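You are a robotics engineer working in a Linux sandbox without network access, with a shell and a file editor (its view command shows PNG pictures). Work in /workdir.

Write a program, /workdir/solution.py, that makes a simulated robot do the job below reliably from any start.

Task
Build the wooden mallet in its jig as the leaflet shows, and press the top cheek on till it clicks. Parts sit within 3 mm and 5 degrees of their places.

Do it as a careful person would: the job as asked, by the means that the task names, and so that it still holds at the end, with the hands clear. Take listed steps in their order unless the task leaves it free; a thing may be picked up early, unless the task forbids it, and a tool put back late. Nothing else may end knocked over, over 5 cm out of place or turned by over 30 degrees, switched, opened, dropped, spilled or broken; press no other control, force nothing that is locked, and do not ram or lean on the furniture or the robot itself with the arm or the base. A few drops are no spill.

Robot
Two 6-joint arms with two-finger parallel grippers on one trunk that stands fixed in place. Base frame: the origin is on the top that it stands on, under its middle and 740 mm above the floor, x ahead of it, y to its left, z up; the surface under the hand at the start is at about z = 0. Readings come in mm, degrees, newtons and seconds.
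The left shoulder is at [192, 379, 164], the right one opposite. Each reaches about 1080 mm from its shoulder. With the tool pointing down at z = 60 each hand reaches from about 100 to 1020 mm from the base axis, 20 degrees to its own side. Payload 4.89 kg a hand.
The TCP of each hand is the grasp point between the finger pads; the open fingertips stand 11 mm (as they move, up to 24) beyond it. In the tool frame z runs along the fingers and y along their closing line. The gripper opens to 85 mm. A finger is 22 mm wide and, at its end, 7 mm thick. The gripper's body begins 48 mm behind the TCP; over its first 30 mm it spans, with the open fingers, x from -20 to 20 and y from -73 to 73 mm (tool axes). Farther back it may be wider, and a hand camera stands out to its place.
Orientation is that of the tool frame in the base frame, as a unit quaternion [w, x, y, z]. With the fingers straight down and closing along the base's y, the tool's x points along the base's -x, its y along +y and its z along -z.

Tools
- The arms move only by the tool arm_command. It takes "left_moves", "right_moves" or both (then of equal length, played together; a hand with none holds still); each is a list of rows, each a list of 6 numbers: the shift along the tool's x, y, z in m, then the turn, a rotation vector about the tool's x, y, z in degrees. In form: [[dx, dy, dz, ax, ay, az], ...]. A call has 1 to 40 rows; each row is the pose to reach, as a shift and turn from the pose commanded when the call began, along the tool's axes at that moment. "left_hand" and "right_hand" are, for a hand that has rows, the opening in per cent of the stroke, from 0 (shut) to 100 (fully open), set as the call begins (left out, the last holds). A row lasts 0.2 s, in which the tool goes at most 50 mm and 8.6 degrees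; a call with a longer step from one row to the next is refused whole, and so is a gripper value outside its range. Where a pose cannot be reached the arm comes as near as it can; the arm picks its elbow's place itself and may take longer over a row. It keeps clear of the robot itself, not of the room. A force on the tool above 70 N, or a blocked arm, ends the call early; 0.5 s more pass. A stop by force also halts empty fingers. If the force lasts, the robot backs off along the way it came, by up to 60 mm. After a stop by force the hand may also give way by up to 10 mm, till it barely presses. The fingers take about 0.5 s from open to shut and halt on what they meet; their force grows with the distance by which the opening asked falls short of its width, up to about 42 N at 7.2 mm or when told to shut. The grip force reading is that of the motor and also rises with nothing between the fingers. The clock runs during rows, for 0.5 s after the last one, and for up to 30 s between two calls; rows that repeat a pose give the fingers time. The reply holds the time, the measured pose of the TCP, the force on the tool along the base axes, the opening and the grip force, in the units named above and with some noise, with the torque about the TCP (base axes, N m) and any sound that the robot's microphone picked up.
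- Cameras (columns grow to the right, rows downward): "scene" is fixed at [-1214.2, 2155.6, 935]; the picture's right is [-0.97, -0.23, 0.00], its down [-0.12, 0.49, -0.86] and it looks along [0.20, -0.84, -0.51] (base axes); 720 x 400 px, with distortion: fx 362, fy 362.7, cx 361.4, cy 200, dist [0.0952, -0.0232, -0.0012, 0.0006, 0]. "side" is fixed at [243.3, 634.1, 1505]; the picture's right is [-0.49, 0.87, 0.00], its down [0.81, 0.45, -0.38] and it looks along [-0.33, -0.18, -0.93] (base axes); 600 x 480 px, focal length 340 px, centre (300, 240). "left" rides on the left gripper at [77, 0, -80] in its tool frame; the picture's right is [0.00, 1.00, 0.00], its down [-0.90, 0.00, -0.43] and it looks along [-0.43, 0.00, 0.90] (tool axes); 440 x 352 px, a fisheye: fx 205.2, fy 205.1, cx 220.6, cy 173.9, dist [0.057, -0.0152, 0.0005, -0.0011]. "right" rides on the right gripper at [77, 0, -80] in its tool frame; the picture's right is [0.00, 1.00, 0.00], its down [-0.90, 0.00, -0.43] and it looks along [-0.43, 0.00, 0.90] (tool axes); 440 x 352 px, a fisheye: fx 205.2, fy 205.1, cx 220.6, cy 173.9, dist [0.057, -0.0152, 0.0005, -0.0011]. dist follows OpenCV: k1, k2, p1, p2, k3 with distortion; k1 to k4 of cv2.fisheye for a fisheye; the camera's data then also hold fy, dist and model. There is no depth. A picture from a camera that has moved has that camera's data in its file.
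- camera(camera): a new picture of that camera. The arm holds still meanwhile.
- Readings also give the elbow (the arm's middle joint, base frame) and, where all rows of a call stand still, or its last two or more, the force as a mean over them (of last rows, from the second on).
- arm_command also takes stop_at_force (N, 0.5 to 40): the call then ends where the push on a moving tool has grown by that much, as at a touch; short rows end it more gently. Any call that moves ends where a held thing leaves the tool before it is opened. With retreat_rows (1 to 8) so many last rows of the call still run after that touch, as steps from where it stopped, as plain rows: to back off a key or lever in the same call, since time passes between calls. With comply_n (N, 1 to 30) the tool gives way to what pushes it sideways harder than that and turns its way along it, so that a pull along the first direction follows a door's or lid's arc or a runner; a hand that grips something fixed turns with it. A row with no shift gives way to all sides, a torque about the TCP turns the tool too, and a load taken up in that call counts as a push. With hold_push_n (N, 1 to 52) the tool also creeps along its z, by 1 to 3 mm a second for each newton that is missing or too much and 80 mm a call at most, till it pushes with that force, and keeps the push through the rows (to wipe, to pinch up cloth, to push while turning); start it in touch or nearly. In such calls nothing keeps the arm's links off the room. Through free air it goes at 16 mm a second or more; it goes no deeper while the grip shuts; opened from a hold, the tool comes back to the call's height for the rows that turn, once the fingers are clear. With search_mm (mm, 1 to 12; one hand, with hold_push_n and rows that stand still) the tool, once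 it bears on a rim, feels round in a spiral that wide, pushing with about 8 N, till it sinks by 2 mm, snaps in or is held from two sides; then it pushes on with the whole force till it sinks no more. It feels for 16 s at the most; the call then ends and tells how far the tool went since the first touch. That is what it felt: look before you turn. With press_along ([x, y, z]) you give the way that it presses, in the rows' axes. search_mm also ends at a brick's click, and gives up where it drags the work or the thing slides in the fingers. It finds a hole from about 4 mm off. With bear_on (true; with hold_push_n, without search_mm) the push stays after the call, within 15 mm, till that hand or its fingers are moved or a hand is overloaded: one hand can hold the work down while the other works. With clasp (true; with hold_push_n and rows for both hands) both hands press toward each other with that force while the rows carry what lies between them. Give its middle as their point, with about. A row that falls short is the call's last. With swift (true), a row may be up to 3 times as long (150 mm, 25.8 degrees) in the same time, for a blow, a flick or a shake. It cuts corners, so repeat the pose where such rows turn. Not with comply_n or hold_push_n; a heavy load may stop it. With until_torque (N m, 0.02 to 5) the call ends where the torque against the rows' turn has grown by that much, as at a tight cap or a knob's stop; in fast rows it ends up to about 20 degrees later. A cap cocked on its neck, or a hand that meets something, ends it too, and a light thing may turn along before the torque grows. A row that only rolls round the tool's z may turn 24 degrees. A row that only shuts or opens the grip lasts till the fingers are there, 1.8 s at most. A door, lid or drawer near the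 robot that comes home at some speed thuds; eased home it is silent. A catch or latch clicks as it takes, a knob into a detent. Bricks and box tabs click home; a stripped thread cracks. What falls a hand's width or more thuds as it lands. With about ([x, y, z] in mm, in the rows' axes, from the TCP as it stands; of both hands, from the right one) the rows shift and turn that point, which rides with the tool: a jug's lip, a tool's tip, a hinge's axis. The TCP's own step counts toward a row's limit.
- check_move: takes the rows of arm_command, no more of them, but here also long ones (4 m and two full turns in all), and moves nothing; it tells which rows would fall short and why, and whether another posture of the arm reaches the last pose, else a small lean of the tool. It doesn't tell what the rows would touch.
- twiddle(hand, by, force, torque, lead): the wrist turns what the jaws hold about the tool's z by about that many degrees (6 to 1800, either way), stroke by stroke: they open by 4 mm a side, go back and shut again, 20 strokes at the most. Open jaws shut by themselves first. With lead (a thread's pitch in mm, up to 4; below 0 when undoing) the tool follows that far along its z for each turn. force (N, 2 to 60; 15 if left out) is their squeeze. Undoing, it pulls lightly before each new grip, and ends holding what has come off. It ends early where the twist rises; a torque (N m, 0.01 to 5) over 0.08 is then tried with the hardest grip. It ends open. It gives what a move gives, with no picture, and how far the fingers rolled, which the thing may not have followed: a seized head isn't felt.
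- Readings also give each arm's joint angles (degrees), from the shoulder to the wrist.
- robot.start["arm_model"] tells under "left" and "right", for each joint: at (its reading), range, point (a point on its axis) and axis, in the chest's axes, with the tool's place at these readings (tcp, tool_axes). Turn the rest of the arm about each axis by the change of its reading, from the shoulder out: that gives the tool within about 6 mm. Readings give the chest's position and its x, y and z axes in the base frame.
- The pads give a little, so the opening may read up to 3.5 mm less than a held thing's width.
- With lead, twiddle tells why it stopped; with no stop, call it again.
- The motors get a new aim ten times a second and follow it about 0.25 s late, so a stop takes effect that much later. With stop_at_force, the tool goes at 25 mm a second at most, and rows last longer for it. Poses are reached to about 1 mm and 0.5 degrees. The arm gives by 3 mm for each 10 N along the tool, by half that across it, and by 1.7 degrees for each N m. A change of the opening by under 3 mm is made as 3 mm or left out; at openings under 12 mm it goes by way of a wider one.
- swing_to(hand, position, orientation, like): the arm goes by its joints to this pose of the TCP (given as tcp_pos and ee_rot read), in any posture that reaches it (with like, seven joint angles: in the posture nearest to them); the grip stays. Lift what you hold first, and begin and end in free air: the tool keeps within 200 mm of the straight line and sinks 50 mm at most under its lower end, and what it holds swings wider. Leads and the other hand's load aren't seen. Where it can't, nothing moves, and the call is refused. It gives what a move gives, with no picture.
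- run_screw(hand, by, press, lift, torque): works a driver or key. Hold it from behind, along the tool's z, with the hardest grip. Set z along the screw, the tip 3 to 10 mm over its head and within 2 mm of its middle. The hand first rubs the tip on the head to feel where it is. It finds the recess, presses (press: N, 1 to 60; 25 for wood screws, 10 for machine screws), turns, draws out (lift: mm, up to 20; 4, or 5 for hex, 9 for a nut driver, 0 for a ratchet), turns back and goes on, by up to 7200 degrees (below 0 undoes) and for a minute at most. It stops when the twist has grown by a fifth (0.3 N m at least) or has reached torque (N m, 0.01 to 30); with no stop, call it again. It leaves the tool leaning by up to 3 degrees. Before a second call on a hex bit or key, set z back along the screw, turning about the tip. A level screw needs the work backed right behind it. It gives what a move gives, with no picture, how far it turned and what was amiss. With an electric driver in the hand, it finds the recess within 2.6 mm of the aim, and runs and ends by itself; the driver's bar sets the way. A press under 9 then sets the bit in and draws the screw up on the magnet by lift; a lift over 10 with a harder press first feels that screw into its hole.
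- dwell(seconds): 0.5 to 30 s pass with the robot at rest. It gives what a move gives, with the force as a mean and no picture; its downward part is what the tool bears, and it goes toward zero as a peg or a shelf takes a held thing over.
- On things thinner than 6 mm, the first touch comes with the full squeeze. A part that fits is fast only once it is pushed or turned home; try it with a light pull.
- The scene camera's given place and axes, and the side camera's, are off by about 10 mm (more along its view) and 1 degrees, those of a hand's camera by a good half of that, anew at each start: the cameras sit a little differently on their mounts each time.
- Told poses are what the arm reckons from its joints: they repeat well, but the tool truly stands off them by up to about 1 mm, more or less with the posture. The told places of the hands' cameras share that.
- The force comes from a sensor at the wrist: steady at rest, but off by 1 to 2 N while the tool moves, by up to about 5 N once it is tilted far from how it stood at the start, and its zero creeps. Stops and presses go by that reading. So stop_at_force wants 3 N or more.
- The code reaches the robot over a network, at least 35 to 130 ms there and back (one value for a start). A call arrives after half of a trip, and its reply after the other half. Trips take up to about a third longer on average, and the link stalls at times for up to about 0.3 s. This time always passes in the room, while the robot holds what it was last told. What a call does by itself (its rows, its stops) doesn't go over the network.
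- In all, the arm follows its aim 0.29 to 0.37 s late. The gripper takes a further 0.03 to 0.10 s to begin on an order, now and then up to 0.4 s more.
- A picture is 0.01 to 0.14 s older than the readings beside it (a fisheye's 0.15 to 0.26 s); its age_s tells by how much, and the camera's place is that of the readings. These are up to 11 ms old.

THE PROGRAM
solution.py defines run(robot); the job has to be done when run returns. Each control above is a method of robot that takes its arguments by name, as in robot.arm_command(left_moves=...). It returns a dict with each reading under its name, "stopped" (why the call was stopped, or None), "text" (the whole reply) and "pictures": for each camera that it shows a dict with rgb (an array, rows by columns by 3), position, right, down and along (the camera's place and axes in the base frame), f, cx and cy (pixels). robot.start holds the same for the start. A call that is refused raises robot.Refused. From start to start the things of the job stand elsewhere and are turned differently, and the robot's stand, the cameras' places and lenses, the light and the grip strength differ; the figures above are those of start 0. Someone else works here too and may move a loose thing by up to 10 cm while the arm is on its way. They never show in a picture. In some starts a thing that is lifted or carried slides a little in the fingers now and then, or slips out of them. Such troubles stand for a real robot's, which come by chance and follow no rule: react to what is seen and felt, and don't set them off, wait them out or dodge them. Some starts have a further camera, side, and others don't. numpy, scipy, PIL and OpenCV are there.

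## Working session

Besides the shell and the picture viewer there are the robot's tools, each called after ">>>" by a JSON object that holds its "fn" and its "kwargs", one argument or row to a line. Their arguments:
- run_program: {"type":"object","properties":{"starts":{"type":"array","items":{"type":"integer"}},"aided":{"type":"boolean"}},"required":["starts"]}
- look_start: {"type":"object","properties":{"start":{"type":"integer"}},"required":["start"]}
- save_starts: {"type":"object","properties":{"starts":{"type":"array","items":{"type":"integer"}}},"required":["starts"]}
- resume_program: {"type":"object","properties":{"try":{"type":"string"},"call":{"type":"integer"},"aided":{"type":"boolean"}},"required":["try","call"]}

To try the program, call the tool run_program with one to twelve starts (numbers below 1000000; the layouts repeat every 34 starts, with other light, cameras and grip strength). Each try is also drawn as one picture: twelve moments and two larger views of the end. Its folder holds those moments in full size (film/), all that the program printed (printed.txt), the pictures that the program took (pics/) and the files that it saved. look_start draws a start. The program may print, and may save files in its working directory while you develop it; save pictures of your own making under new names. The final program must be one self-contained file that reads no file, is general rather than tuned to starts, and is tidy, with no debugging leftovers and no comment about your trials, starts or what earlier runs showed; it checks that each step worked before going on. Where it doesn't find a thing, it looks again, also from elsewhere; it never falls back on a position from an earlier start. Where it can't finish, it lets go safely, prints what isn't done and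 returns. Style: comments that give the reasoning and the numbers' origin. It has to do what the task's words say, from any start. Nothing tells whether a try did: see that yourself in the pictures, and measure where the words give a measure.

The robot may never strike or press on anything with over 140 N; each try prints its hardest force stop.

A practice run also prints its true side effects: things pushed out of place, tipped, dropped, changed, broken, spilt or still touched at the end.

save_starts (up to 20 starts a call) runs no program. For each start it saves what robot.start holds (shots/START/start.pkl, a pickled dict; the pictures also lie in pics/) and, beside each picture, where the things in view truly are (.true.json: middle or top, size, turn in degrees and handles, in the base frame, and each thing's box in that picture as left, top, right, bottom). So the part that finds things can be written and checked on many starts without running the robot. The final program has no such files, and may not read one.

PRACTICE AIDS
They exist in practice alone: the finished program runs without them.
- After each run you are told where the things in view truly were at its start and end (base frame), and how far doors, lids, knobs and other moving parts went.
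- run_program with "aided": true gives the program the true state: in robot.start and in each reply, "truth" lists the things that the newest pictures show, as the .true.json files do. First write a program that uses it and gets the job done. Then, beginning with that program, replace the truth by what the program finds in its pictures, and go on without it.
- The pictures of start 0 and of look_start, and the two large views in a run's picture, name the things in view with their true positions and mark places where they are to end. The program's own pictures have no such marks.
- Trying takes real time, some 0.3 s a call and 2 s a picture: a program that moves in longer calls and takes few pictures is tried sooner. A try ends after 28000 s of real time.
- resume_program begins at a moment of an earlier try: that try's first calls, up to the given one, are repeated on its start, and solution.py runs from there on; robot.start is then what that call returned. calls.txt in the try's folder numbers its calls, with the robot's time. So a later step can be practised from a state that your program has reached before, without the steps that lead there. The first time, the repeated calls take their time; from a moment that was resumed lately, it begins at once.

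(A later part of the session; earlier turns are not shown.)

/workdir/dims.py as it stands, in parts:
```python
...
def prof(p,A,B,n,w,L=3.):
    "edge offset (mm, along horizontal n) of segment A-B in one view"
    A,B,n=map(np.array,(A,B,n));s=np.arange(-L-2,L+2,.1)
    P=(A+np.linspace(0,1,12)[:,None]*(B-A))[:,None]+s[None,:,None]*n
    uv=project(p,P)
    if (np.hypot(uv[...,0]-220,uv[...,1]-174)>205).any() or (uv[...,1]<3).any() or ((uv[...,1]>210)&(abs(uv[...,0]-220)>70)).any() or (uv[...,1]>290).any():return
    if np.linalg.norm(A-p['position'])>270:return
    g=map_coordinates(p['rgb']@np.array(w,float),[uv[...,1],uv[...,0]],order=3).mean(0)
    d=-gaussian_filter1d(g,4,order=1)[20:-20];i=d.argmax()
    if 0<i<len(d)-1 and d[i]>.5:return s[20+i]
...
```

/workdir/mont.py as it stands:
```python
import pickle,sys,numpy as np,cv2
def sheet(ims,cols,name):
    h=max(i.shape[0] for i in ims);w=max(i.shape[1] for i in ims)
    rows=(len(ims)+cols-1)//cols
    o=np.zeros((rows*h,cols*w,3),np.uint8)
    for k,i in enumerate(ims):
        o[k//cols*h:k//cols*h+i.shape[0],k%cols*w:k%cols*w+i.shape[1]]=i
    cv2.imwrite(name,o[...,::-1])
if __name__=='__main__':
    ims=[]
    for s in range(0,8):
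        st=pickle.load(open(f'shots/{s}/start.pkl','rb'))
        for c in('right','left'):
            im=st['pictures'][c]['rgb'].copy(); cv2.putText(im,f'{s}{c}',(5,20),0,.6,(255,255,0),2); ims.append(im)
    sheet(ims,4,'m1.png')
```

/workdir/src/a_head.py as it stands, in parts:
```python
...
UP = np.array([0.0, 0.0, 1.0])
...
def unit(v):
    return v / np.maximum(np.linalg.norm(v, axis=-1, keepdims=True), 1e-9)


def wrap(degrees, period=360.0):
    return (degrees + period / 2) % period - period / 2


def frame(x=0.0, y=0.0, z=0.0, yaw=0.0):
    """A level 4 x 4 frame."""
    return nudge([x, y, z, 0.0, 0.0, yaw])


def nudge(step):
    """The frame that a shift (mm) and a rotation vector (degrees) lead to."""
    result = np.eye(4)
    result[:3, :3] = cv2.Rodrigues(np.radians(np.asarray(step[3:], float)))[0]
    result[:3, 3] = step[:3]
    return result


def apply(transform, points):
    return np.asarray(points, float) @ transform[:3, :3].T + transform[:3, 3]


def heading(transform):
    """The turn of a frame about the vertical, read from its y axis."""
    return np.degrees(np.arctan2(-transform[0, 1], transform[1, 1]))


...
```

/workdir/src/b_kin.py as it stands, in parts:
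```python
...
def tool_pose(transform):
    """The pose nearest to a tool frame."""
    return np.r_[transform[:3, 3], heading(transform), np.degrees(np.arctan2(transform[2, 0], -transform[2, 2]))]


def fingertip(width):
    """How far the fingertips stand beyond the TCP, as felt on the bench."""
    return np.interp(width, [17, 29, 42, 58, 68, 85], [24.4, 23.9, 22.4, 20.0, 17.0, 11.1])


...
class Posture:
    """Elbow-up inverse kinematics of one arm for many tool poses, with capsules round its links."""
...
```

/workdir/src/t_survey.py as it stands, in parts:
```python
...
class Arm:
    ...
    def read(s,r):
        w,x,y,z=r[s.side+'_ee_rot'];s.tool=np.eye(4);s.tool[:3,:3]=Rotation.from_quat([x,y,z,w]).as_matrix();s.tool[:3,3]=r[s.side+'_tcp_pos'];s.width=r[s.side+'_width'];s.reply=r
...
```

View /workdir/m1.png

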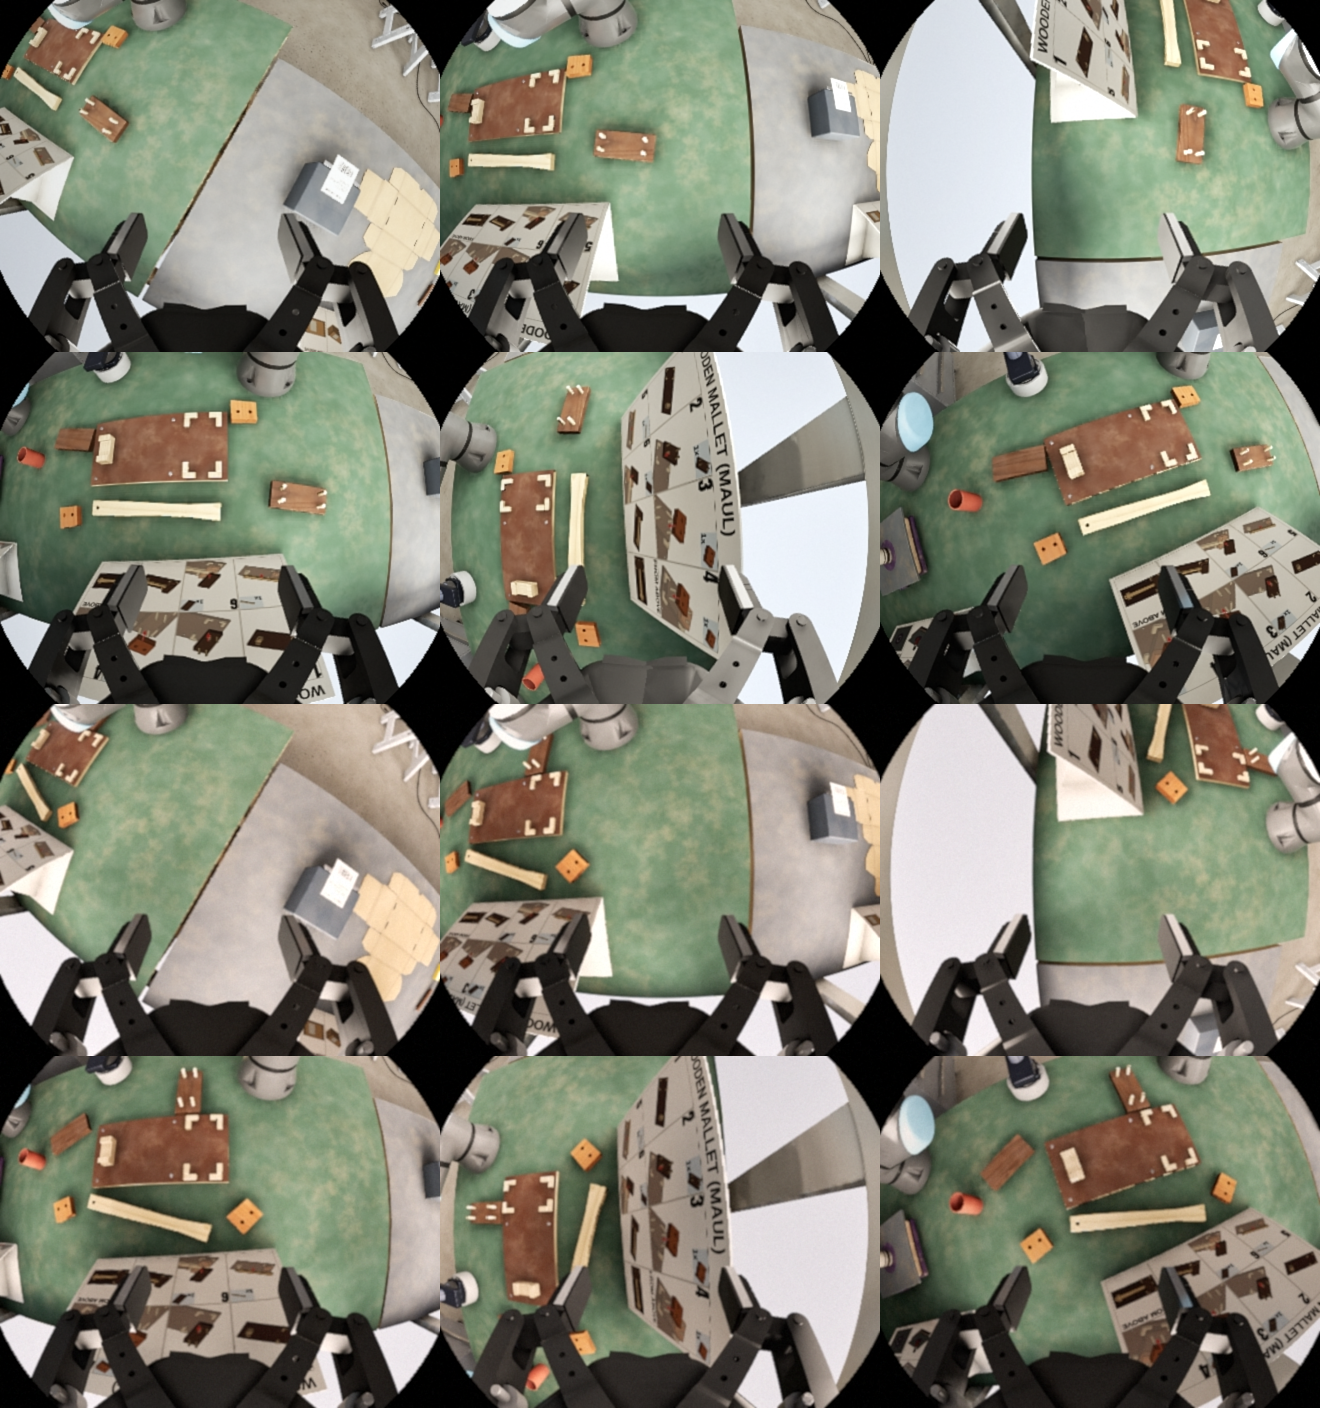

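```bash
cd /workdir/src; cat > c_shapes.py <<'E'
# ---------------------------------------------------------------------------
# The parts and the jig
#
# Sizes in mm, measured in calibrated close views.  Each frame has its origin
# on the underside and, once the part is built in, the jig's axes: x along the
# mallet's head, y from the handle towards the head.

THICK = 19.0  # every part is cut from the same board
BOARD_TOP = 12.0
PEGS = [(x, y) for x in (-45.0, 45.0) for y in (-14.0, 14.0)]
PEG_RADIUS, PEG_TOP = 4.0, 49.0

# Weights of red, green and blue under which a surface is brighter than its surroundings.
REDDISH = (1.3, -0.8, 0.0)
RED_ON_GREEN = (1.2, -1.2, 0.0)
PALE = (0.4, 0.3, 0.1)
DARK = (-0.6, -0.2, 0.0)


def rectangle(x0, x1, y0, y1):
    x0, x1, y0, y1 = min(x0, x1), max(x0, x1), min(y0, y1), max(y0, y1)
    return [(x0, y0), (x1, y0), (x1, y1), (x0, y1)]


class Slab:
    """An upright convex prism; its corners run anticlockwise."""

    def __init__(self, corners, low, high, tint=PALE, creased=True):
        self.corners, self.low, self.high = np.array(corners, float), low, high
        self.tint, self.creased = tint, creased
        along = unit(np.roll(self.corners, -1, 0) - self.corners)
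        self.sides = np.c_[along[:, 1], -along[:, 0], np.zeros(len(along))]
        self.normals = np.vstack([self.sides, UP, -UP])
        self.offsets = np.r_[(self.sides[:, :2] * self.corners).sum(1), high, -low]

    def depth(self, points):
        """How far inside the points lie; negative outside."""
        return (self.offsets - points @ self.normals.T).min(-1)

    def hides(self, points, eye, grow):
        """Whether the sight lines from the points to the eye cross the slab, grown by so much."""
        room = self.offsets + grow - points @ self.normals.T
        rate = (eye - points) @ self.normals.T
        crossing = room / np.where(abs(rate) < 1e-9, 1e-9, rate)
        enter = np.where(rate <= -1e-9, crossing, 0).max(-1)
        leave = np.where(rate > -1e-9, crossing, 1).min(-1)
        return enter < leave


class Shape:
    """Slabs, round holes in the top, and pegs, with sample points along their edges."""

    def __init__(self, slabs, holes=(), pegs=(), spacing=3.0):
        self.slabs, self.holes, self.pegs = slabs, holes, pegs
        self.top = slabs[0].high
        rows = []
        for slab in slabs:
            for start, end, side in zip(slab.corners, np.roll(slab.corners, -1, 0), slab.sides):
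                length = np.linalg.norm(end - start)
                count = max(1, int(length / spacing))
                for share in (1.5 + (np.arange(count) + 0.5) / count * (length - 3)) / length:
                    point = np.r_[start + share * (end - start), slab.high]
                    if all(other.depth(point + 0.5 * side - 0.5 * UP) < 0 for other in slabs):
                        rows.append([*point, *side, *slab.tint, slab.high - slab.low, slab.creased])
        rows = np.array(rows)
        self.rim, self.outward, self.tint = rows[:, :3], rows[:, 3:6], rows[:, 6:9]
        self.wall, self.creased = rows[:, 9], rows[:, 10] > 0
        turn = np.linspace(0, 2 * np.pi, 16, endpoint=False)
        self.ring = np.c_[np.cos(turn), np.sin(turn), 0 * turn]
        self.posts = [Slab(np.add(peg, PEG_RADIUS * self.ring[::2, :2]), THICK, PEG_TOP) for peg in pegs]
        self.solids = slabs + self.posts

    def edges(self, eye, focal, fine):
        """The edges that face the eye: (points, tangents, outward directions, tints).

        Outlines are always there; the creases between top and side are added for fine work.
        """
        sight = eye - self.rim
        distance = np.linalg.norm(sight, axis=1)
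        # How wide the side face looks, in pixels.  A narrow one blurs its two edges together.
        wide = focal * self.wall * (sight * self.outward).sum(1) / distance ** 2
        near = wide > (3.0 if fine else 0.6)
        top = (wide < 0.6) | (near & self.creased & fine)
        points = [self.rim[top], self.rim[near] - self.wall[near, None] * UP]
        outward = [self.outward[top], self.outward[near]]
        tints = [np.where((wide < 0.6)[:, None], self.tint, PALE)[top], self.tint[near]]
        tangents = [np.cross(UP, side) for side in outward]

        def add(where, along, side, tint):
            points.append(where)
            tangents.append(np.broadcast_to(along, where.shape))
            outward.append(np.broadcast_to(side, where.shape))
            tints.append(np.broadcast_to(tint, where.shape))

        for hole in self.holes if fine else ():
            add(np.r_[hole, self.top] + PEG_RADIUS * self.ring, np.cross(UP, self.ring), self.ring, DARK)
        for peg in self.pegs if fine else ():
            foot = np.r_[peg, 0.0]
            away = np.hypot(*(eye - foot)[:2])
            towards = unit((eye - foot) * [1, 1, 0])
            grazing = min(PEG_RADIUS / max(away, 1e-6), 1.0)
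            tip = self.ring[self.ring @ towards < grazing]  # the rim under the 1 mm chamfer
            add(foot + (PEG_TOP - 1) * UP + 0.97 * PEG_RADIUS * tip, np.cross(UP, tip), tip, PALE)
            if grazing < 0.5:
                for sign in (-1, 1):
                    side = grazing * towards + sign * np.sqrt(1 - grazing ** 2) * np.cross(UP, towards)
                    heights = np.arange(THICK + 6, PEG_TOP - 2, 3.0)[:, None]
                    add(foot + PEG_RADIUS * side + heights * UP, UP, side, PALE)
        return tuple(np.vstack(part) for part in (points, tangents, outward, tints))


def core_block(sign):
    """The block for the end of the head at sign * x.  Its inner face slopes by 5 degrees."""
    corners = [(sign * x, y) for x, y in [(-31.8, -29), (20, -29), (20, 29), (-26.7, 29)]]
    return Shape([Slab(corners[::sign], 0, THICK, REDDISH)], holes=[(0, -14), (0, 14)])


def handle_shape():
    """A dovetail at the head's end (+y), a waist, and a grip with a hanging hole."""
    half_widths = [(-150, 16.9), (-80, 16.2), (45, 12.8), (86, 12.8), (150, 18.2)]
    slabs = [Slab([(-w0, y0), (w0, y0), (w1, y1), (-w1, y1)], 0, THICK, (0.9, -0.1, 0.0))
             for (y0, w0), (y1, w1) in zip(half_widths, half_widths[1:])]
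    return Shape(slabs, holes=[(0, -135)], spacing=5.0)


def jig_shape():
    """The board, the four corner stops round the head, and the saddle for the handle."""
    slabs = [Slab(rectangle(-82, 82, -275, 50), 0, BOARD_TOP, RED_ON_GREEN, creased=False)]
    for sx in (-1, 1):
        for sy in (-1, 1):
            slabs.append(Slab(rectangle(sx * 65.6, sx * 77.5, sy * 14, sy * 41.5), BOARD_TOP, 19.6, creased=False))
            slabs.append(Slab(rectangle(sx * 42, sx * 65.6, sy * 29.6, sy * 41.5), BOARD_TOP, 19.6, creased=False))
        slabs.append(Slab(rectangle(sx * 18.5, sx * 32, -245, -215), BOARD_TOP, 38.6, creased=False))
    slabs.append(Slab(rectangle(-18.5, 18.5, -245, -215), BOARD_TOP, BOARD_TOP + THICK, creased=False))
    return Shape(slabs, spacing=5.0)


CHEEK = Slab(rectangle(-65, 65, -29, 29), 0, THICK, REDDISH)
SHAPES = {
    "jig": jig_shape(),
    "pegged cheek": Shape([CHEEK], pegs=PEGS),
    "far block": core_block(1),
    "near block": core_block(-1),
    "handle": handle_shape(),
    "top cheek": Shape([CHEEK]),
}


class Body:
    """A part or the jig, with its frame in the base frame."""

    def __init__(self, name, pose):
        self.name, self.shape, self.pose = name, SHAPES[name], pose

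    @property
    def place(self):
        return self.pose[:3, 3]


E
cat > d_vision.py <<'E'
# ---------------------------------------------------------------------------
# Seeing

def gripper_slabs(width):
    """Boxes round the pads, their links and the gripper's body, in the tool frame."""
    tip, half = fingertip(width), width / 2
    slabs = [Slab(rectangle(-38, 38, -45, 45), -150, -70)]
    for sign in (-1, 1):
        slabs.append(Slab(rectangle(-11, 11, sign * half, sign * (half + 9)), tip - 38, tip))
        slabs.append(Slab(rectangle(-15, 15, sign * (half + 2), sign * (half + 32)), tip - 62, tip - 30))
        slabs.append(Slab(rectangle(-20, 20, 0, sign * 73), -90, min(tip - 55, -40)))
    return slabs


class Camera:
    """A hand camera.  `mount` takes its told frame to its true one."""

    def __init__(self):
        self.mount = np.eye(4)
        self.pictures = []  # those that the mount is fitted to


class Picture:
    """A fisheye picture, and what the robot itself hides in it."""

    def __init__(self, data, camera, tool, width, links):
        self.rgb = data["rgb"].astype(np.float32)
        self.focal = np.array([data["f"], data.get("fy", data["f"])])
        self.centre = np.array([data["cx"], data["cy"]])
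        self.distortion = np.asarray(data["dist"], float)
        self.camera, self.tool, self.links = camera, tool, links
        self.gripper = gripper_slabs(width)
        left, _, right = np.linalg.svd(np.c_[data["right"], data["down"], data["along"]])
        self.told = np.eye(4)
        self.told[:3, :3], self.told[:3, 3] = left @ right, data["position"]

    @property
    def pose(self):
        return self.told @ self.camera.mount

    def lens(self, points):
        """Pixels of points in the camera's frame."""
        radius = np.maximum(np.hypot(points[..., 0], points[..., 1]), 1e-9)
        angle = np.minimum(np.arctan2(radius, points[..., 2]), 1.4)
        bent = angle * np.polyval(np.r_[self.distortion[::-1], 1], angle ** 2)
        return self.centre + self.focal * points[..., :2] * (bent / radius)[..., None]

    def project(self, points):
        return self.lens(apply(np.linalg.inv(self.pose), points))

    def inside(self, pixels, border=4):
        """Within the frame and the lens's bright circle (1.08 focal lengths)."""
        size = np.array(self.rgb.shape[1::-1])
        return ((pixels > border).all(-1) & (pixels < size - 1 - border).all(-1)
                & (np.linalg.norm((pixels - self.centre) / self.focal, axis=-1) < 1.08))

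    def sample(self, pixels, image=None):
        grid = pixels.reshape(-1, pixels.shape[-2], 2).astype(np.float32)
        values = cv2.remap(self.rgb if image is None else image, grid[..., 0], grid[..., 1], cv2.INTER_LINEAR)
        return values.reshape(pixels.shape[:-1] + values.shape[2:])

    def shows(self, points, body=None, others=()):
        """Which points (base frame) are in plain view."""
        eye = self.pose[:3, 3]
        seen = self.inside(self.project(points))
        blockers = [(self.tool, self.gripper, 1.5)]
        blockers += [(other.pose, other.shape.solids, 1.0) for other in others if other is not body]
        if body is not None:
            blockers.append((body.pose, body.shape.solids, -0.4))
        for pose, slabs, grow in blockers:
            back = np.linalg.inv(pose)
            local, local_eye = apply(back, points), apply(back, eye)
            for slab in slabs:
                seen &= ~slab.hides(local, local_eye, grow)
        sight = points - eye
        for start, end, radius in self.links:
            for centre in np.linspace(start, end, 2 + int(np.linalg.norm(end - start) / radius)):
                share = np.clip(sight @ (centre - eye) / (sight * sight).sum(-1), 0, 1)
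                seen &= np.linalg.norm(eye + share[..., None] * sight - centre, axis=-1) > radius + 5
        return seen

    def mat(self):
        """Which pixels show the bench's green mat."""
        red, green, blue = cv2.GaussianBlur(self.rgb, (0, 0), 0.8).transpose(2, 0, 1)
        mask = (green > 1.07 * red + 1) & (green > 0.97 * blue) & (green > 14)
        return cv2.morphologyEx(mask.astype(np.uint8), cv2.MORPH_OPEN, np.ones((2, 2), np.uint8))


class Match:
    """Where a picture shows a body's edges, each sought within `reach` pixels of its expected place."""

    FAINT = 2.5  # grey levels per pixel; the grain of wood and camera stays under this

    def __init__(self, picture, body, others, reach, fine):
        self.picture, self.body = picture, body
        to_camera = np.linalg.inv(picture.pose) @ body.pose
        points, tangents, outward, tints = body.shape.edges(np.linalg.inv(to_camera)[:3, 3], picture.focal[0], fine)
        seen = picture.shows(apply(body.pose, points), body, others)
        self.points, tangents, outward, tints = points[seen], tangents[seen], outward[seen], tints[seen]
        self.count = len(self.points)
        if not self.count:
            return
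        pixels = picture.lens(apply(to_camera, self.points))
        along = unit(picture.lens(apply(to_camera, self.points + 0.1 * tangents)) - pixels)
        self.across = along[:, ::-1] * [1, -1]
        self.across *= np.sign(((picture.lens(apply(to_camera, self.points + 0.1 * outward)) - pixels)
                                * self.across).sum(1, keepdims=True))
        steps = np.arange(-reach - 2.5, reach + 2.51, 0.5)
        line = pixels[:, None] + steps[:, None] * self.across[:, None]
        profile = np.mean([picture.sample(line + shift * along[:, None]) for shift in (-1.5, -0.5, 0.5, 1.5)], 0)
        fall = -2 * gaussian_filter1d((profile * tints[:, None]).sum(-1), 1.5, order=1)[:, 4:-4]
        steps, before, here, after = steps[5:-5], fall[:, :-2], fall[:, 1:-1], fall[:, 2:]
        peaks = np.where((here >= before) & (here > after), here, 0)
        best = (np.sqrt(np.maximum(peaks, 0)) * (1 - 0.4 * (steps / reach) ** 2)).argmax(1)
        before, here, after, self.strength = (a[np.arange(self.count), best] for a in (before, here, after, peaks))
        self.offset = steps[best] + 0.25 * (before - after) / np.minimum(before - 2 * here + after, -1e-6)
        self.found = self.strength > self.FAINT
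        self.targets = pixels + np.where(self.found, self.offset, 0)[:, None] * self.across

    def linearised(self, scale):
        """Misses in pixels, their weights, and their derivatives by the body's frame and the camera's."""
        to_camera = np.linalg.inv(self.picture.pose) @ self.body.pose
        seen_at = apply(to_camera, self.points)
        pixels = self.picture.lens(seen_at)
        miss = ((pixels - self.targets) * self.across).sum(1)
        slope = np.stack([((self.picture.lens(seen_at + 0.01 * axis) - pixels) * self.across).sum(1)
                          for axis in np.eye(3)], 1) / 0.01
        local = slope @ to_camera[:3, :3]
        weight = self.found * np.minimum(self.strength / 12, 1) / (1 + (miss / scale) ** 2) ** 2
        return (miss, weight, np.c_[local, np.radians(np.cross(self.points, local))],
                -np.c_[slope, np.radians(np.cross(seen_at, slope))])


# How far a body may be off its first guess: shifts in mm and turns in degrees, in its own frame.
LYING = np.array([20, 20, 0.01, 0.01, 0.01, 15])
TUMBLED = np.array([20, 20, 10, 15, 15, 15])
MOUNT_PLAY = np.array([6, 6, 12, 0.7, 0.7, 0.7])


def difference(before, after):
    """The nudge that leads from one frame to another."""
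    step = np.linalg.inv(before) @ after
    return np.r_[step[:3, 3], Rotation.from_matrix(step[:3, :3]).as_rotvec(degrees=True)]


def fit(bodies, pictures, reaches=(4, 3, 2, 1.5), play=LYING, others=(), camera=None):
    """Moves the bodies, and the camera's mount if it is given, till their edges meet the pictures'."""
    guesses = [body.pose for body in bodies] + [np.eye(4)]
    stiffness = 1 / np.r_[np.tile(play, len(bodies)), MOUNT_PLAY] ** 2
    for reach in reaches:
        matches = [(index, Match(picture, body, [*bodies, *others], reach, fine=reach <= 3))
                   for index, body in enumerate(bodies) for picture in pictures]
        for scale in (reach, 0.7 * reach, 0.5 * reach):
            poses = [body.pose for body in bodies] + [camera.mount if camera else np.eye(4)]
            normal = np.diag(stiffness)
            pull = stiffness * np.concatenate([difference(*pair) for pair in zip(guesses, poses)])
            for index, match in matches:
                if match.count:
                    miss, weight, by_body, by_mount = match.linearised(scale)
                    rows = np.zeros((match.count, len(stiffness)))
                    rows[:, 6 * index:6 * index + 6] = by_body
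                    rows[:, -6:] = by_mount * (match.picture.camera is camera)
                    normal += rows.T @ (weight[:, None] * rows)
                    pull += rows.T @ (weight * miss)
            steps = -np.linalg.solve(normal, pull).reshape(-1, 6)
            for body, step in zip(bodies, steps):
                body.pose = body.pose @ nudge(step)
            if camera:
                camera.mount = camera.mount @ nudge(steps[-1])


def support(body, pictures, others=()):
    """The share of the body's visible edges that the pictures show where they belong; near views count most."""
    hits = total = 0.0
    for picture in pictures:
        match = Match(picture, body, others, 2, fine=True)
        if match.count:
            weight = np.linalg.norm(picture.pose[:3, 3] - body.place) ** -2
            hits += weight * (match.found * np.exp(-0.5 * (match.offset / 0.8) ** 2)).sum()
            total += weight * max(match.count, 0.3 * len(body.shape.rim))
    return hits / total if total else 0.0


def contrast(body, pictures, spots, beside, others=()):
    """How much brighter the spots are than the points beside them (body's frame); None if not in view."""
    spots, beside = apply(body.pose, spots), apply(body.pose, beside)
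    ratios, weights = [], []
    for picture in pictures:
        seen = picture.shows(spots, None, [b for b in others if b is not body]) & picture.shows(beside)
        if seen.any():
            one, other = (picture.sample(picture.project(points[seen])) @ PALE + 3 for points in (spots, beside))
            ratios.append(np.median(np.log(one / other)))
            weights.append(np.linalg.norm(picture.pose[:3, 3] - body.place) ** -4)
    return np.exp(np.average(ratios, weights=weights)) if ratios else None


def likeness(body, pictures, others=()):
    """The edge support, cut down where holes, pegs or colour belie the body's name."""
    score, shape = support(body, pictures, others), body.shape
    if shape.holes:
        holes = np.c_[shape.holes, [THICK] * len(shape.holes)]
        ratio = contrast(body, pictures, holes, holes + [9, 0, 0], others)
        score *= 0.8 if ratio is None else np.interp(ratio, [0.7, 0.9], [1, 0.4])
    elif "cheek" in body.name:
        tips = np.c_[PEGS, [PEG_TOP - 2] * 4]
        ratio = contrast(body, pictures, tips, tips * [0.5, 1, THICK / (PEG_TOP - 2)], others)
        score *= 0.8 if ratio is None else np.interp(ratio, [1.2, 1.5], [0.4, 1] if shape.pegs else [1, 0.4])
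    return score


class TopView:
    """The pictures laid together on the level plane at height z."""

    def __init__(self, pictures, z, area, cell):
        (x0, x1), (y0, y1) = area
        self.z, self.cell, self.origin = z, cell, np.array([x0, y0])
        grid = np.stack(np.meshgrid(np.arange(x0, x1, cell), np.arange(y0, y1, cell), [z], indexing="ij"), -1)[:, :, 0]
        self.layers = []
        for picture in pictures:
            seen = picture.shows(grid[::3, ::3].reshape(-1, 3)).reshape(grid[::3, ::3].shape[:2])
            seen = cv2.erode(np.kron(seen, np.ones((3, 3))), np.ones((3, 3)))[:len(grid), :grid.shape[1]]
            weight = seen * (100 / np.linalg.norm(grid - picture.pose[:3, 3], axis=-1)) ** 4
            self.layers.append((cv2.GaussianBlur(picture.sample(picture.project(grid)), (0, 0), 1.0), weight))
        self.weight = sum(weight for _, weight in self.layers) + 1e-12
        red, _, blue = (sum(rgb * weight[..., None] for rgb, weight in self.layers)).transpose(2, 0, 1)
        green = sum(rgb[..., 1] * weight for rgb, weight in self.layers)
        self.wooden = (red > 0.97 * green) & (red > 1.1 * blue)

    def candidates(self, name, count, turn_step=5.0):
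        """Bodies at the places where the outline of the shape's top fits best."""
        shape, bins = SHAPES[name], 24
        level = shape.rim[:, 2] == shape.top
        stride = max(1, level.sum() // 40)
        rim, outward = shape.rim[level][::stride], shape.outward[level][::stride]
        falls = np.zeros((bins,) + self.weight.shape, np.float32)
        for rgb, weight in self.layers:
            by_x, by_y = np.gradient(rgb @ np.float32(shape.slabs[0].tint))
            for k in range(bins // 2):
                angle = 2 * np.pi * k / bins
                fall = -(np.cos(angle) * by_x + np.sin(angle) * by_y)
                square = (fall ** 2 / (np.hypot(by_x, by_y) + 1) / (abs(fall) + 5)) * weight / self.weight
                falls[k] += square * (fall > 0)
                falls[k + bins // 2] += square * (fall < 0)
        middle = (rim.min(0) + rim.max(0)) / 2 * [1, 1, 0]
        pad = int(np.abs(rim - middle).max() * 1.5 / self.cell) + 2
        falls = np.pad(falls, ((0, 0), (pad, pad), (pad, pad)))
        cells = np.argwhere(cv2.erode(self.wooden.astype(np.uint8), np.ones((5, 5), np.uint8)))
        flat = (cells[:, 0] + pad) * falls.shape[2] + cells[:, 1] + pad
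        turns = np.arange(0, 360, turn_step)
        scores = np.zeros((len(turns), len(cells)), np.float32)
        for row, yaw in zip(scores, turns):
            shifts = np.rint(apply(frame(yaw=yaw), rim - middle) / self.cell).astype(int)
            sides = np.rint((np.degrees(np.arctan2(outward[:, 1], outward[:, 0])) + yaw) * bins / 360).astype(int)
            for (dx, dy, _), side in zip(shifts, sides % bins):
                row += falls[side].ravel()[flat + dx * falls.shape[2] + dy]
        bodies = []
        while len(bodies) < count and scores.size and scores.max() > 0.15 * len(rim):
            turn, cell = np.unravel_index(scores.argmax(), scores.shape)
            x, y = self.origin + self.cell * cells[cell]
            bodies.append(Body(name, frame(x, y, self.z - shape.top, turns[turn]) @ frame(*-middle)))
            near = np.linalg.norm(cells - cells[cell], axis=1) * self.cell < 0.4 * np.abs(rim - middle).max()
            scores[np.ix_(abs(wrap(turns - turns[turn], 180 if "cheek" in name else 360)) < 40, near)] = 0
        return bodies


E
cd ..; cat > dev.py <<'E'
import pickle,glob,sys,time
exec(''.join(open(f'/workdir/src/{n}.py').read() for n in sorted(x[13:-3] for x in glob.glob('/workdir/src/[a-s]_*.py'))))
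from mont import sheet
np.set_printoptions(precision=2,suppress=True,linewidth=150)
def mkpics(o,cams=None):
    cams=cams or {'left':Camera(),'right':Camera()}
    return [Picture(r['pic'],cams[r['side']],r['tool'],r['width'],[(a[0],b[0],c) for a,b,c in Posture(r['side'],tool_pose(r['tool'])).trunk]) for r in o],cams
def overlay(pic,bodies,k=2,crop=None,reach=2):
    im=cv2.resize(pic.rgb.astype(np.uint8),None,fx=k,fy=k,interpolation=cv2.INTER_CUBIC)
    for b in bodies:
        m=Match(pic,b,bodies,reach,True)
        if not m.count:continue
        for u,f,o in zip(pic.project(apply(b.pose,m.points)),m.found,m.offset):
            cv2.circle(im,tuple(np.rint(((u+.5)*k-.5)*8).astype(int)),8,(0,255,255) if f and abs(o)<.8 else (255,0,255) if f else (255,0,0),-1,cv2.LINE_AA,3)
    return im if crop is None else im[crop[1]*k:crop[3]*k,crop[0]*k:crop[2]*k]
E
cat > t1.py <<'E'
from dev import *
AREA=((0,560),(-260,960))
ims=[]
for d in sorted(glob.glob('runs/007_*')):
    o=pickle.load(open(d+'/out.pkl','rb'));pics,cams=mkpics(o);cam=cams['left']
    t=time.time()
    c=TopView(pics,BOARD_TOP,AREA,5).candidates('jig',2,3)
    R=[]
    for b in c:
        cam.mount=np.eye(4);fit([b],pics,(9,7,5,3,2,1.5),camera=cam);R.append((support(b,pics),b,cam.mount))
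    print(d,[(round(s,2),b.place[:2].round(1),round(heading(b.pose),1)) for s,b,m in R],round(time.time()-t,1))
    s,jig,cam.mount=max(R,key=lambda r:r[0]);print('  mount',difference(np.eye(4),cam.mount))
    tv=TopView(pics,THICK,AREA,2);B=[jig]
    for n in list(SHAPES)[1:]:
        c=tv.candidates(n,8 if 'block' in n else 4)
        for b in c:fit([b],pics,(3,2,1.5),others=[jig])
        sc=[likeness(b,pics,[jig]) for b in c];i=np.argsort(sc)[::-1];B.append(c[i[0]])
        print('  ',n,[(round(float(sc[k]),2),int(k),*c[k].place[:2].round().astype(int).tolist(),round(heading(c[k].pose))) for k in i[:3]],round(time.time()-t,1))
    ims.append(overlay(pics[3],B,crop=(0,0,440,250)))
sheet(ims,2,'m1.png')
E
python3 t1.py
```

```text
runs/007_start0 [(np.float64(0.87), array([272.8, 565.5]), np.float64(0.1)), (np.float64(0.57), array([274.7, 343.2]), np.float64(-179.7))] 0.9
  mount [ 3.21 -0.74 17.04 -0.55 -0.35 -0.18]
   pegged cheek [(0.81, 0, 215, 729, 56), (0.11, 3, 443, 369, 100), (0.11, 1, 191, 176, 90)] 2.7
   far block [(0.85, 0, 379, 686, -14), (0.82, 3, 424, 242, 153), (0.24, 1, 432, 238, -24)] 3.9
   near block [(0.89, 1, 424, 242, -27), (0.77, 2, 379, 686, 164), (0.24, 0, 370, 689, -18)] 5.2
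   handle [(0.91, 0, 442, 455, 9), (0.23, 2, 436, 491, 10), (0.22, 1, 442, 455, -171)] 6.1
   top cheek [(0.43, 3, 443, 369, 100), (0.37, 2, 368, 653, 73), (0.35, 1, 191, 176, 90)] 7.0
runs/007_start20 [(np.float64(0.81), array([272. , 265.4]), np.float64(0.1)), (np.float64(0.49), array([274.3,  42.7]), np.float64(-179.8))] 0.7
  mount [  5.35  -0.75 -15.65  -0.18  -0.23  -0.07]
   pegged cheek [(0.8, 0, 122, 226, 179), (0.19, 1, 197, -109, -66), (0.17, 3, 144, 226, 179)] 2.2
   far block [(0.88, 1, 430, 358, 46), (0.78, 3, 400, -100, -164), (0.23, 0, 424, 351, -134)] 3.5
   near block [(0.83, 0, 400, -100, 15), (0.8, 2, 430, 358, -135), (0.25, 1, 423, 352, 43)] 5.1
   handle [(0.86, 0, 426, 134, -15), (0.22, 2, 434, 163, -15), (0.22, 1, 427, 134, 166)] 6.2
   top cheek [(0.74, 1, 197, -109, -65), (0.58, 3, 145, 226, 179), (0.35, 2, 300, 20, -180)] 7.2
runs/007_start7 [(np.float64(0.54), array([274.5,  42.1]), np.float64(-179.8)), (np.float64(0.84), array([271.3, 265.4]), np.float64(-0.0))] 0.6
  mount [-0.04 -2.58 -1.87 -0.48 -0.45 -0.31]
   pegged cheek [(0.85, 1, 284, 414, 58), (0.2, 0, 196, -90, -149), (0.15, 3, 180, -100, 31)] 2.0
   far block [(0.85, 0, 398, 450, -163), (0.81, 3, 343, -45, 177), (0.23, 2, 351, -45, 2)] 3.3
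   near block [(0.9, 2, 343, -45, -3), (0.79, 1, 398, 450, 16), (0.23, 0, 407, 452, -167)] 4.5
   handle [(0.79, 0, 408, 236, -2), (0.21, 2, 411, 287, -3), (0.21, 1, 407, 236, 177)] 5.4
   top cheek [(0.85, 0, 196, -90, -149), (0.56, 2, 211, -81, -149), (0.49, 3, 182, -99, 31)] 5.9
runs/007_start9 [(np.float64(0.54), array([274.8,  41.9]), np.float64(-179.8)), (np.float64(0.86), array([272.4, 265. ]), np.float64(-0.0))] 0.5
  mount [ 7.62 -0.73 -8.5   0.11 -0.3   0.28]
   pegged cheek [(0.87, 0, 391, 476, 83), (0.21, 1, 223, -80, 79), (0.15, 3, 260, 22, 1)] 1.6
   far block [(0.89, 2, 193, 357, 1), (0.84, 1, 424, -74, -177), (0.25, 0, 433, -73, 6)] 2.5
   near block [(0.89, 0, 424, -74, 2), (0.84, 3, 193, 357, -180), (0.26, 2, 184, 357, -3)] 3.5
   handle [(0.9, 0, 415, 154, -3), (0.27, 3, 416, 172, -3), (0.23, 1, 415, 154, 177)] 4.2
   top cheek [(0.96, 1, 223, -81, 79), (0.46, 3, 260, 23, 1), (0.35, 2, 303, 24, -179)] 4.7
```

View /workdir/m1.png

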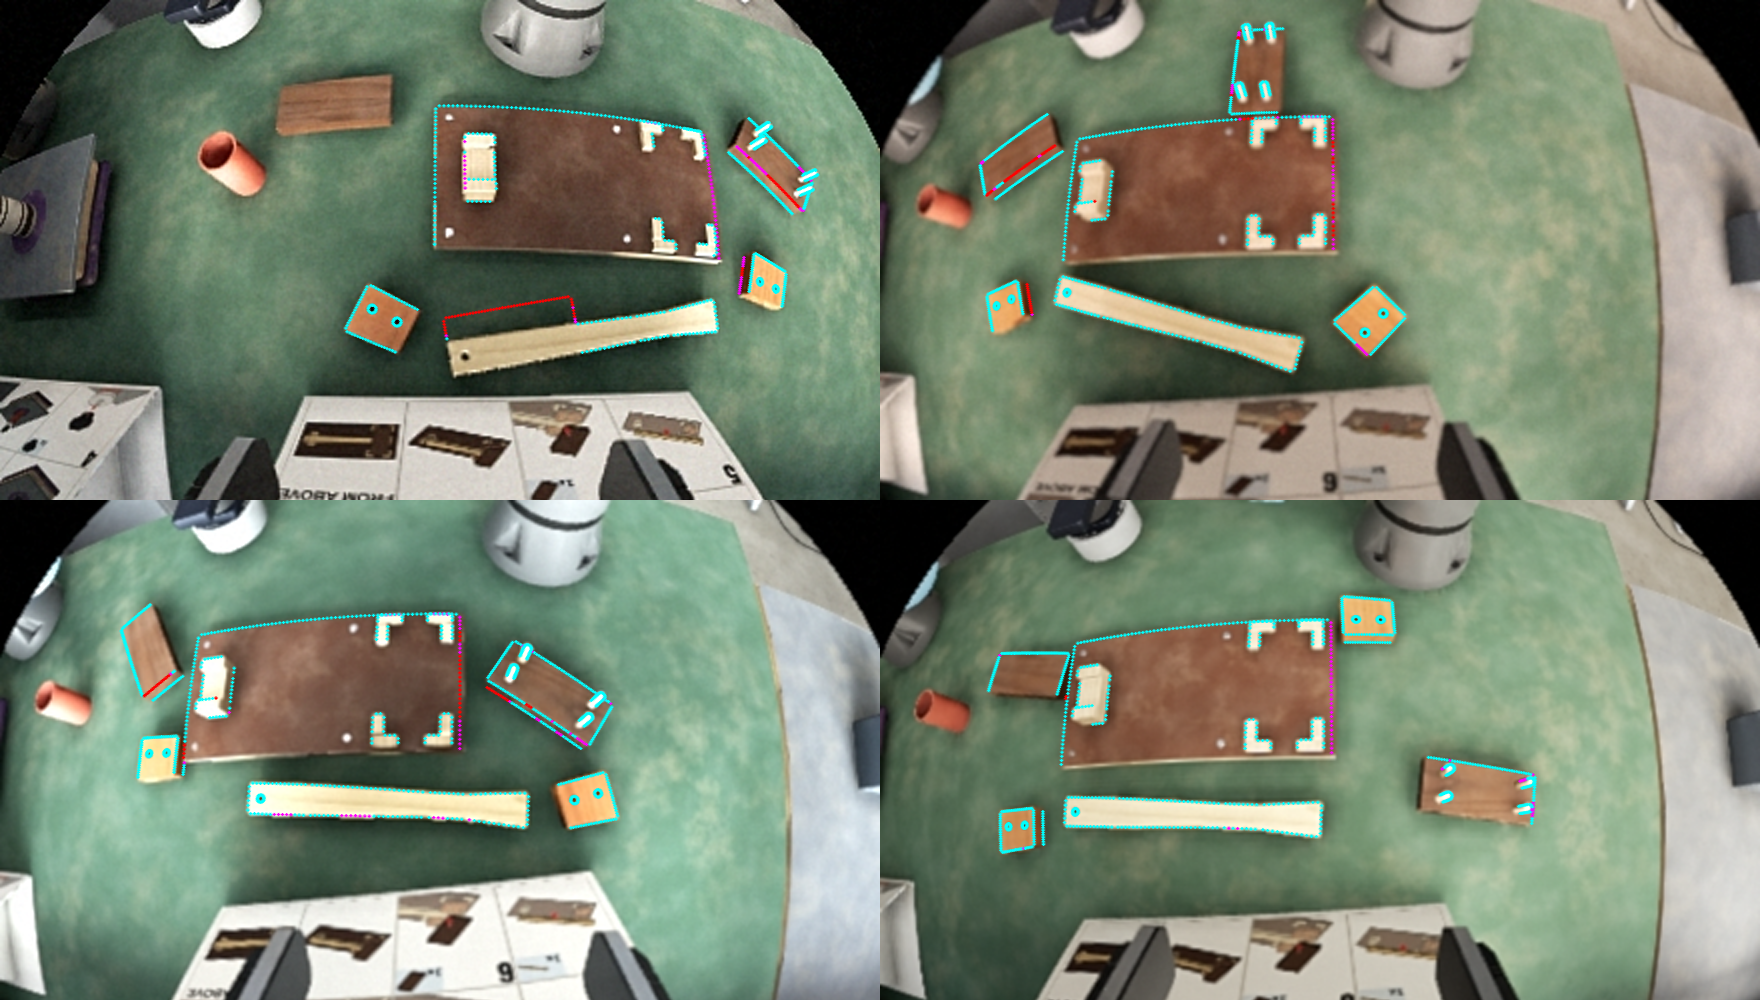

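```bash
cd /workdir; sed -i 's/rectangle(-82, 82, -275, 50)/rectangle(-82, 82, -275, 54)/' src/c_shapes.py; cat > t2.py <<'E'
from dev import *
o=pickle.load(open('runs/006_start0/out.pkl','rb'))
def tl(r):
    w,x,y,z=r['left_ee_rot'];T=np.eye(4);T[:3,:3]=Rotation.from_quat([x,y,z,w]).as_matrix();T[:3,3]=r['left_tcp_pos'];return T
pics,cams=mkpics([dict(side='left',pic=p,tool=tl(r),width=85) for n,p,r in o]);cam=cams['left']
cam.mount=nudge(np.load('c0.npy'))
B=[Body('jig',frame(272.7,565.3)),Body('pegged cheek',frame(215,729,0,56)),Body('far block',frame(379,686.3,0,-14)),Body('near block',frame(424,241.7,0,-27)),Body('handle',frame(441.5,454.5,0,9.5)),Body('top cheek',frame(181,176,0,91))]
fit(B,pics,(3,2,1.5),camera=cam);print(difference(np.eye(4),cam.mount))
for b in B:
    print(b.name,b.place,round(heading(b.pose),2))
    D={}
    for p in pics:
        if np.linalg.norm(p.pose[:3,3]-b.place)>(330 if b.name in('jig','handle') else 230):continue
        m=Match(p,b,B,3,True)
        if not m.count:continue
        miss,w,J,_=m.linearised(3)
        eye=apply(np.linalg.inv(b.pose),p.pose[:3,3])
        for P,mi,f,j in zip(m.points,miss,m.found,J):
            g=np.hypot(*j[:2]);ax=int(abs(j[1])>abs(j[0]))
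            if abs(j[ax])<.99*g or not f:continue
            v=P[ax] if b.name not in('handle',) or ax==1 else round(P[1]/50)*50
            if 'block' in b.name and ax==0 and abs(v)>25:v=29*np.sign(v)
            if b.name!='jig' and b.name!='handle' and abs(v)<19:continue
            if b.name=='pegged cheek' and P[2]>19.5:continue
            D.setdefault(('xy'[ax],abs(round(v,1)) if b.name!='handle' and abs(v)<100 and abs(v)!=54 else round(v),round(P[2])),[]).append(-mi/g)
    print('   ',' '.join(f'{k[0]}{k[1]:g}z{k[2]}:{np.median(v):+.2f}' for k,v in sorted(D.items()) if len(v)>25))
    if b.name in('jig','handle'):continue
    E=[]
    for p,(n,_,_) in zip(pics,o):
        if np.linalg.norm(p.pose[:3,3]-b.place)<200 and p.shows(b.place[None])[0] and p.project(b.place)[1]<200:
            c=Body(b.name,b.pose@nudge([1,-1,0,0,0,1]));fit([c],[p],play=np.array([3,3,3,.01,.01,3]));E.append(difference(b.pose,c.pose))
    print('    single-view mean',np.mean(E,0),'sd',np.std(E,0),len(E))
E
python3 t2.py
```

```text
[ 1.27 -0.67 17.39 -0.49 -0.23 -0.14]
jig [272.53 565.74  -0.  ] 0.03
    x18.5z39:-0.46 x32z12:-0.01 x32z39:+0.04 x42z12:-0.65 x42z20:-0.25 x65.6z12:-0.65 x65.6z20:-0.36 x77.5z12:-0.48 x77.5z20:+0.04 x82z0:+0.03 x82z12:-0.01 y-275z12:+0.24 y-245z31:+0.14 y-245z39:+0.37 y-215z12:-0.82 y14z12:-1.02 y14z20:-0.32 y29.6z12:-0.78 y29.6z20:-0.38 y41.5z12:-0.85 y41.5z20:-0.19 y54z0:+0.74 y54z12:+0.62
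pegged cheek [215.09 729.09  -0.  ] 56.29
    x65z19:-0.44 y29z0:-0.80 y29z19:-0.16
    single-view mean [ 0.05 -0.07 -0.76 -0.   -0.   -0.02] sd [0.2  0.14 0.26 0.   0.   0.1 ] 10
far block [379.09 686.41   0.01] -14.13
    x20z0:+0.12 x20z19:+0.15 x29z0:+0.24 x29z19:+0.15 y29z0:-0.10 y29z19:+0.22
    single-view mean [-0.   -0.09  0.65  0.   -0.    0.03] sd [0.17 0.2  0.23 0.   0.   0.04] 12
near block [423.84 241.84  -0.  ] -27.35
    x20z0:-0.24 x20z19:+0.06 x29z19:+0.17 y29z19:+0.18
    single-view mean [ 0.08 -0.06  0.38  0.    0.   -0.03] sd [0.19 0.11 0.16 0.   0.   0.01] 3
handle [442.06 454.44  -0.  ] 9.34
    x-150z0:-0.48 x-150z19:-0.07 x-100z0:-0.44 x-100z19:-0.22 x-50z0:-0.78 x-50z19:-0.08 x0z0:-0.85 x0z19:-0.05 x50z0:-0.81 x50z19:-0.09 x100z0:-0.71 x100z19:+0.02 x150z0:-0.66 x150z19:+0.08 y-150z19:-0.73 y150z0:-0.80 y150z19:-0.13
top cheek [181.18 176.25  -0.  ] 90.57
    x65z0:-0.50 x65z19:+0.02 y29z0:+0.14 y29z19:+0.06
    single-view mean [-0.19  0.14  0.21  0.    0.    0.08] sd [0.14 0.05 0.09 0.   0.   0.04] 3
```

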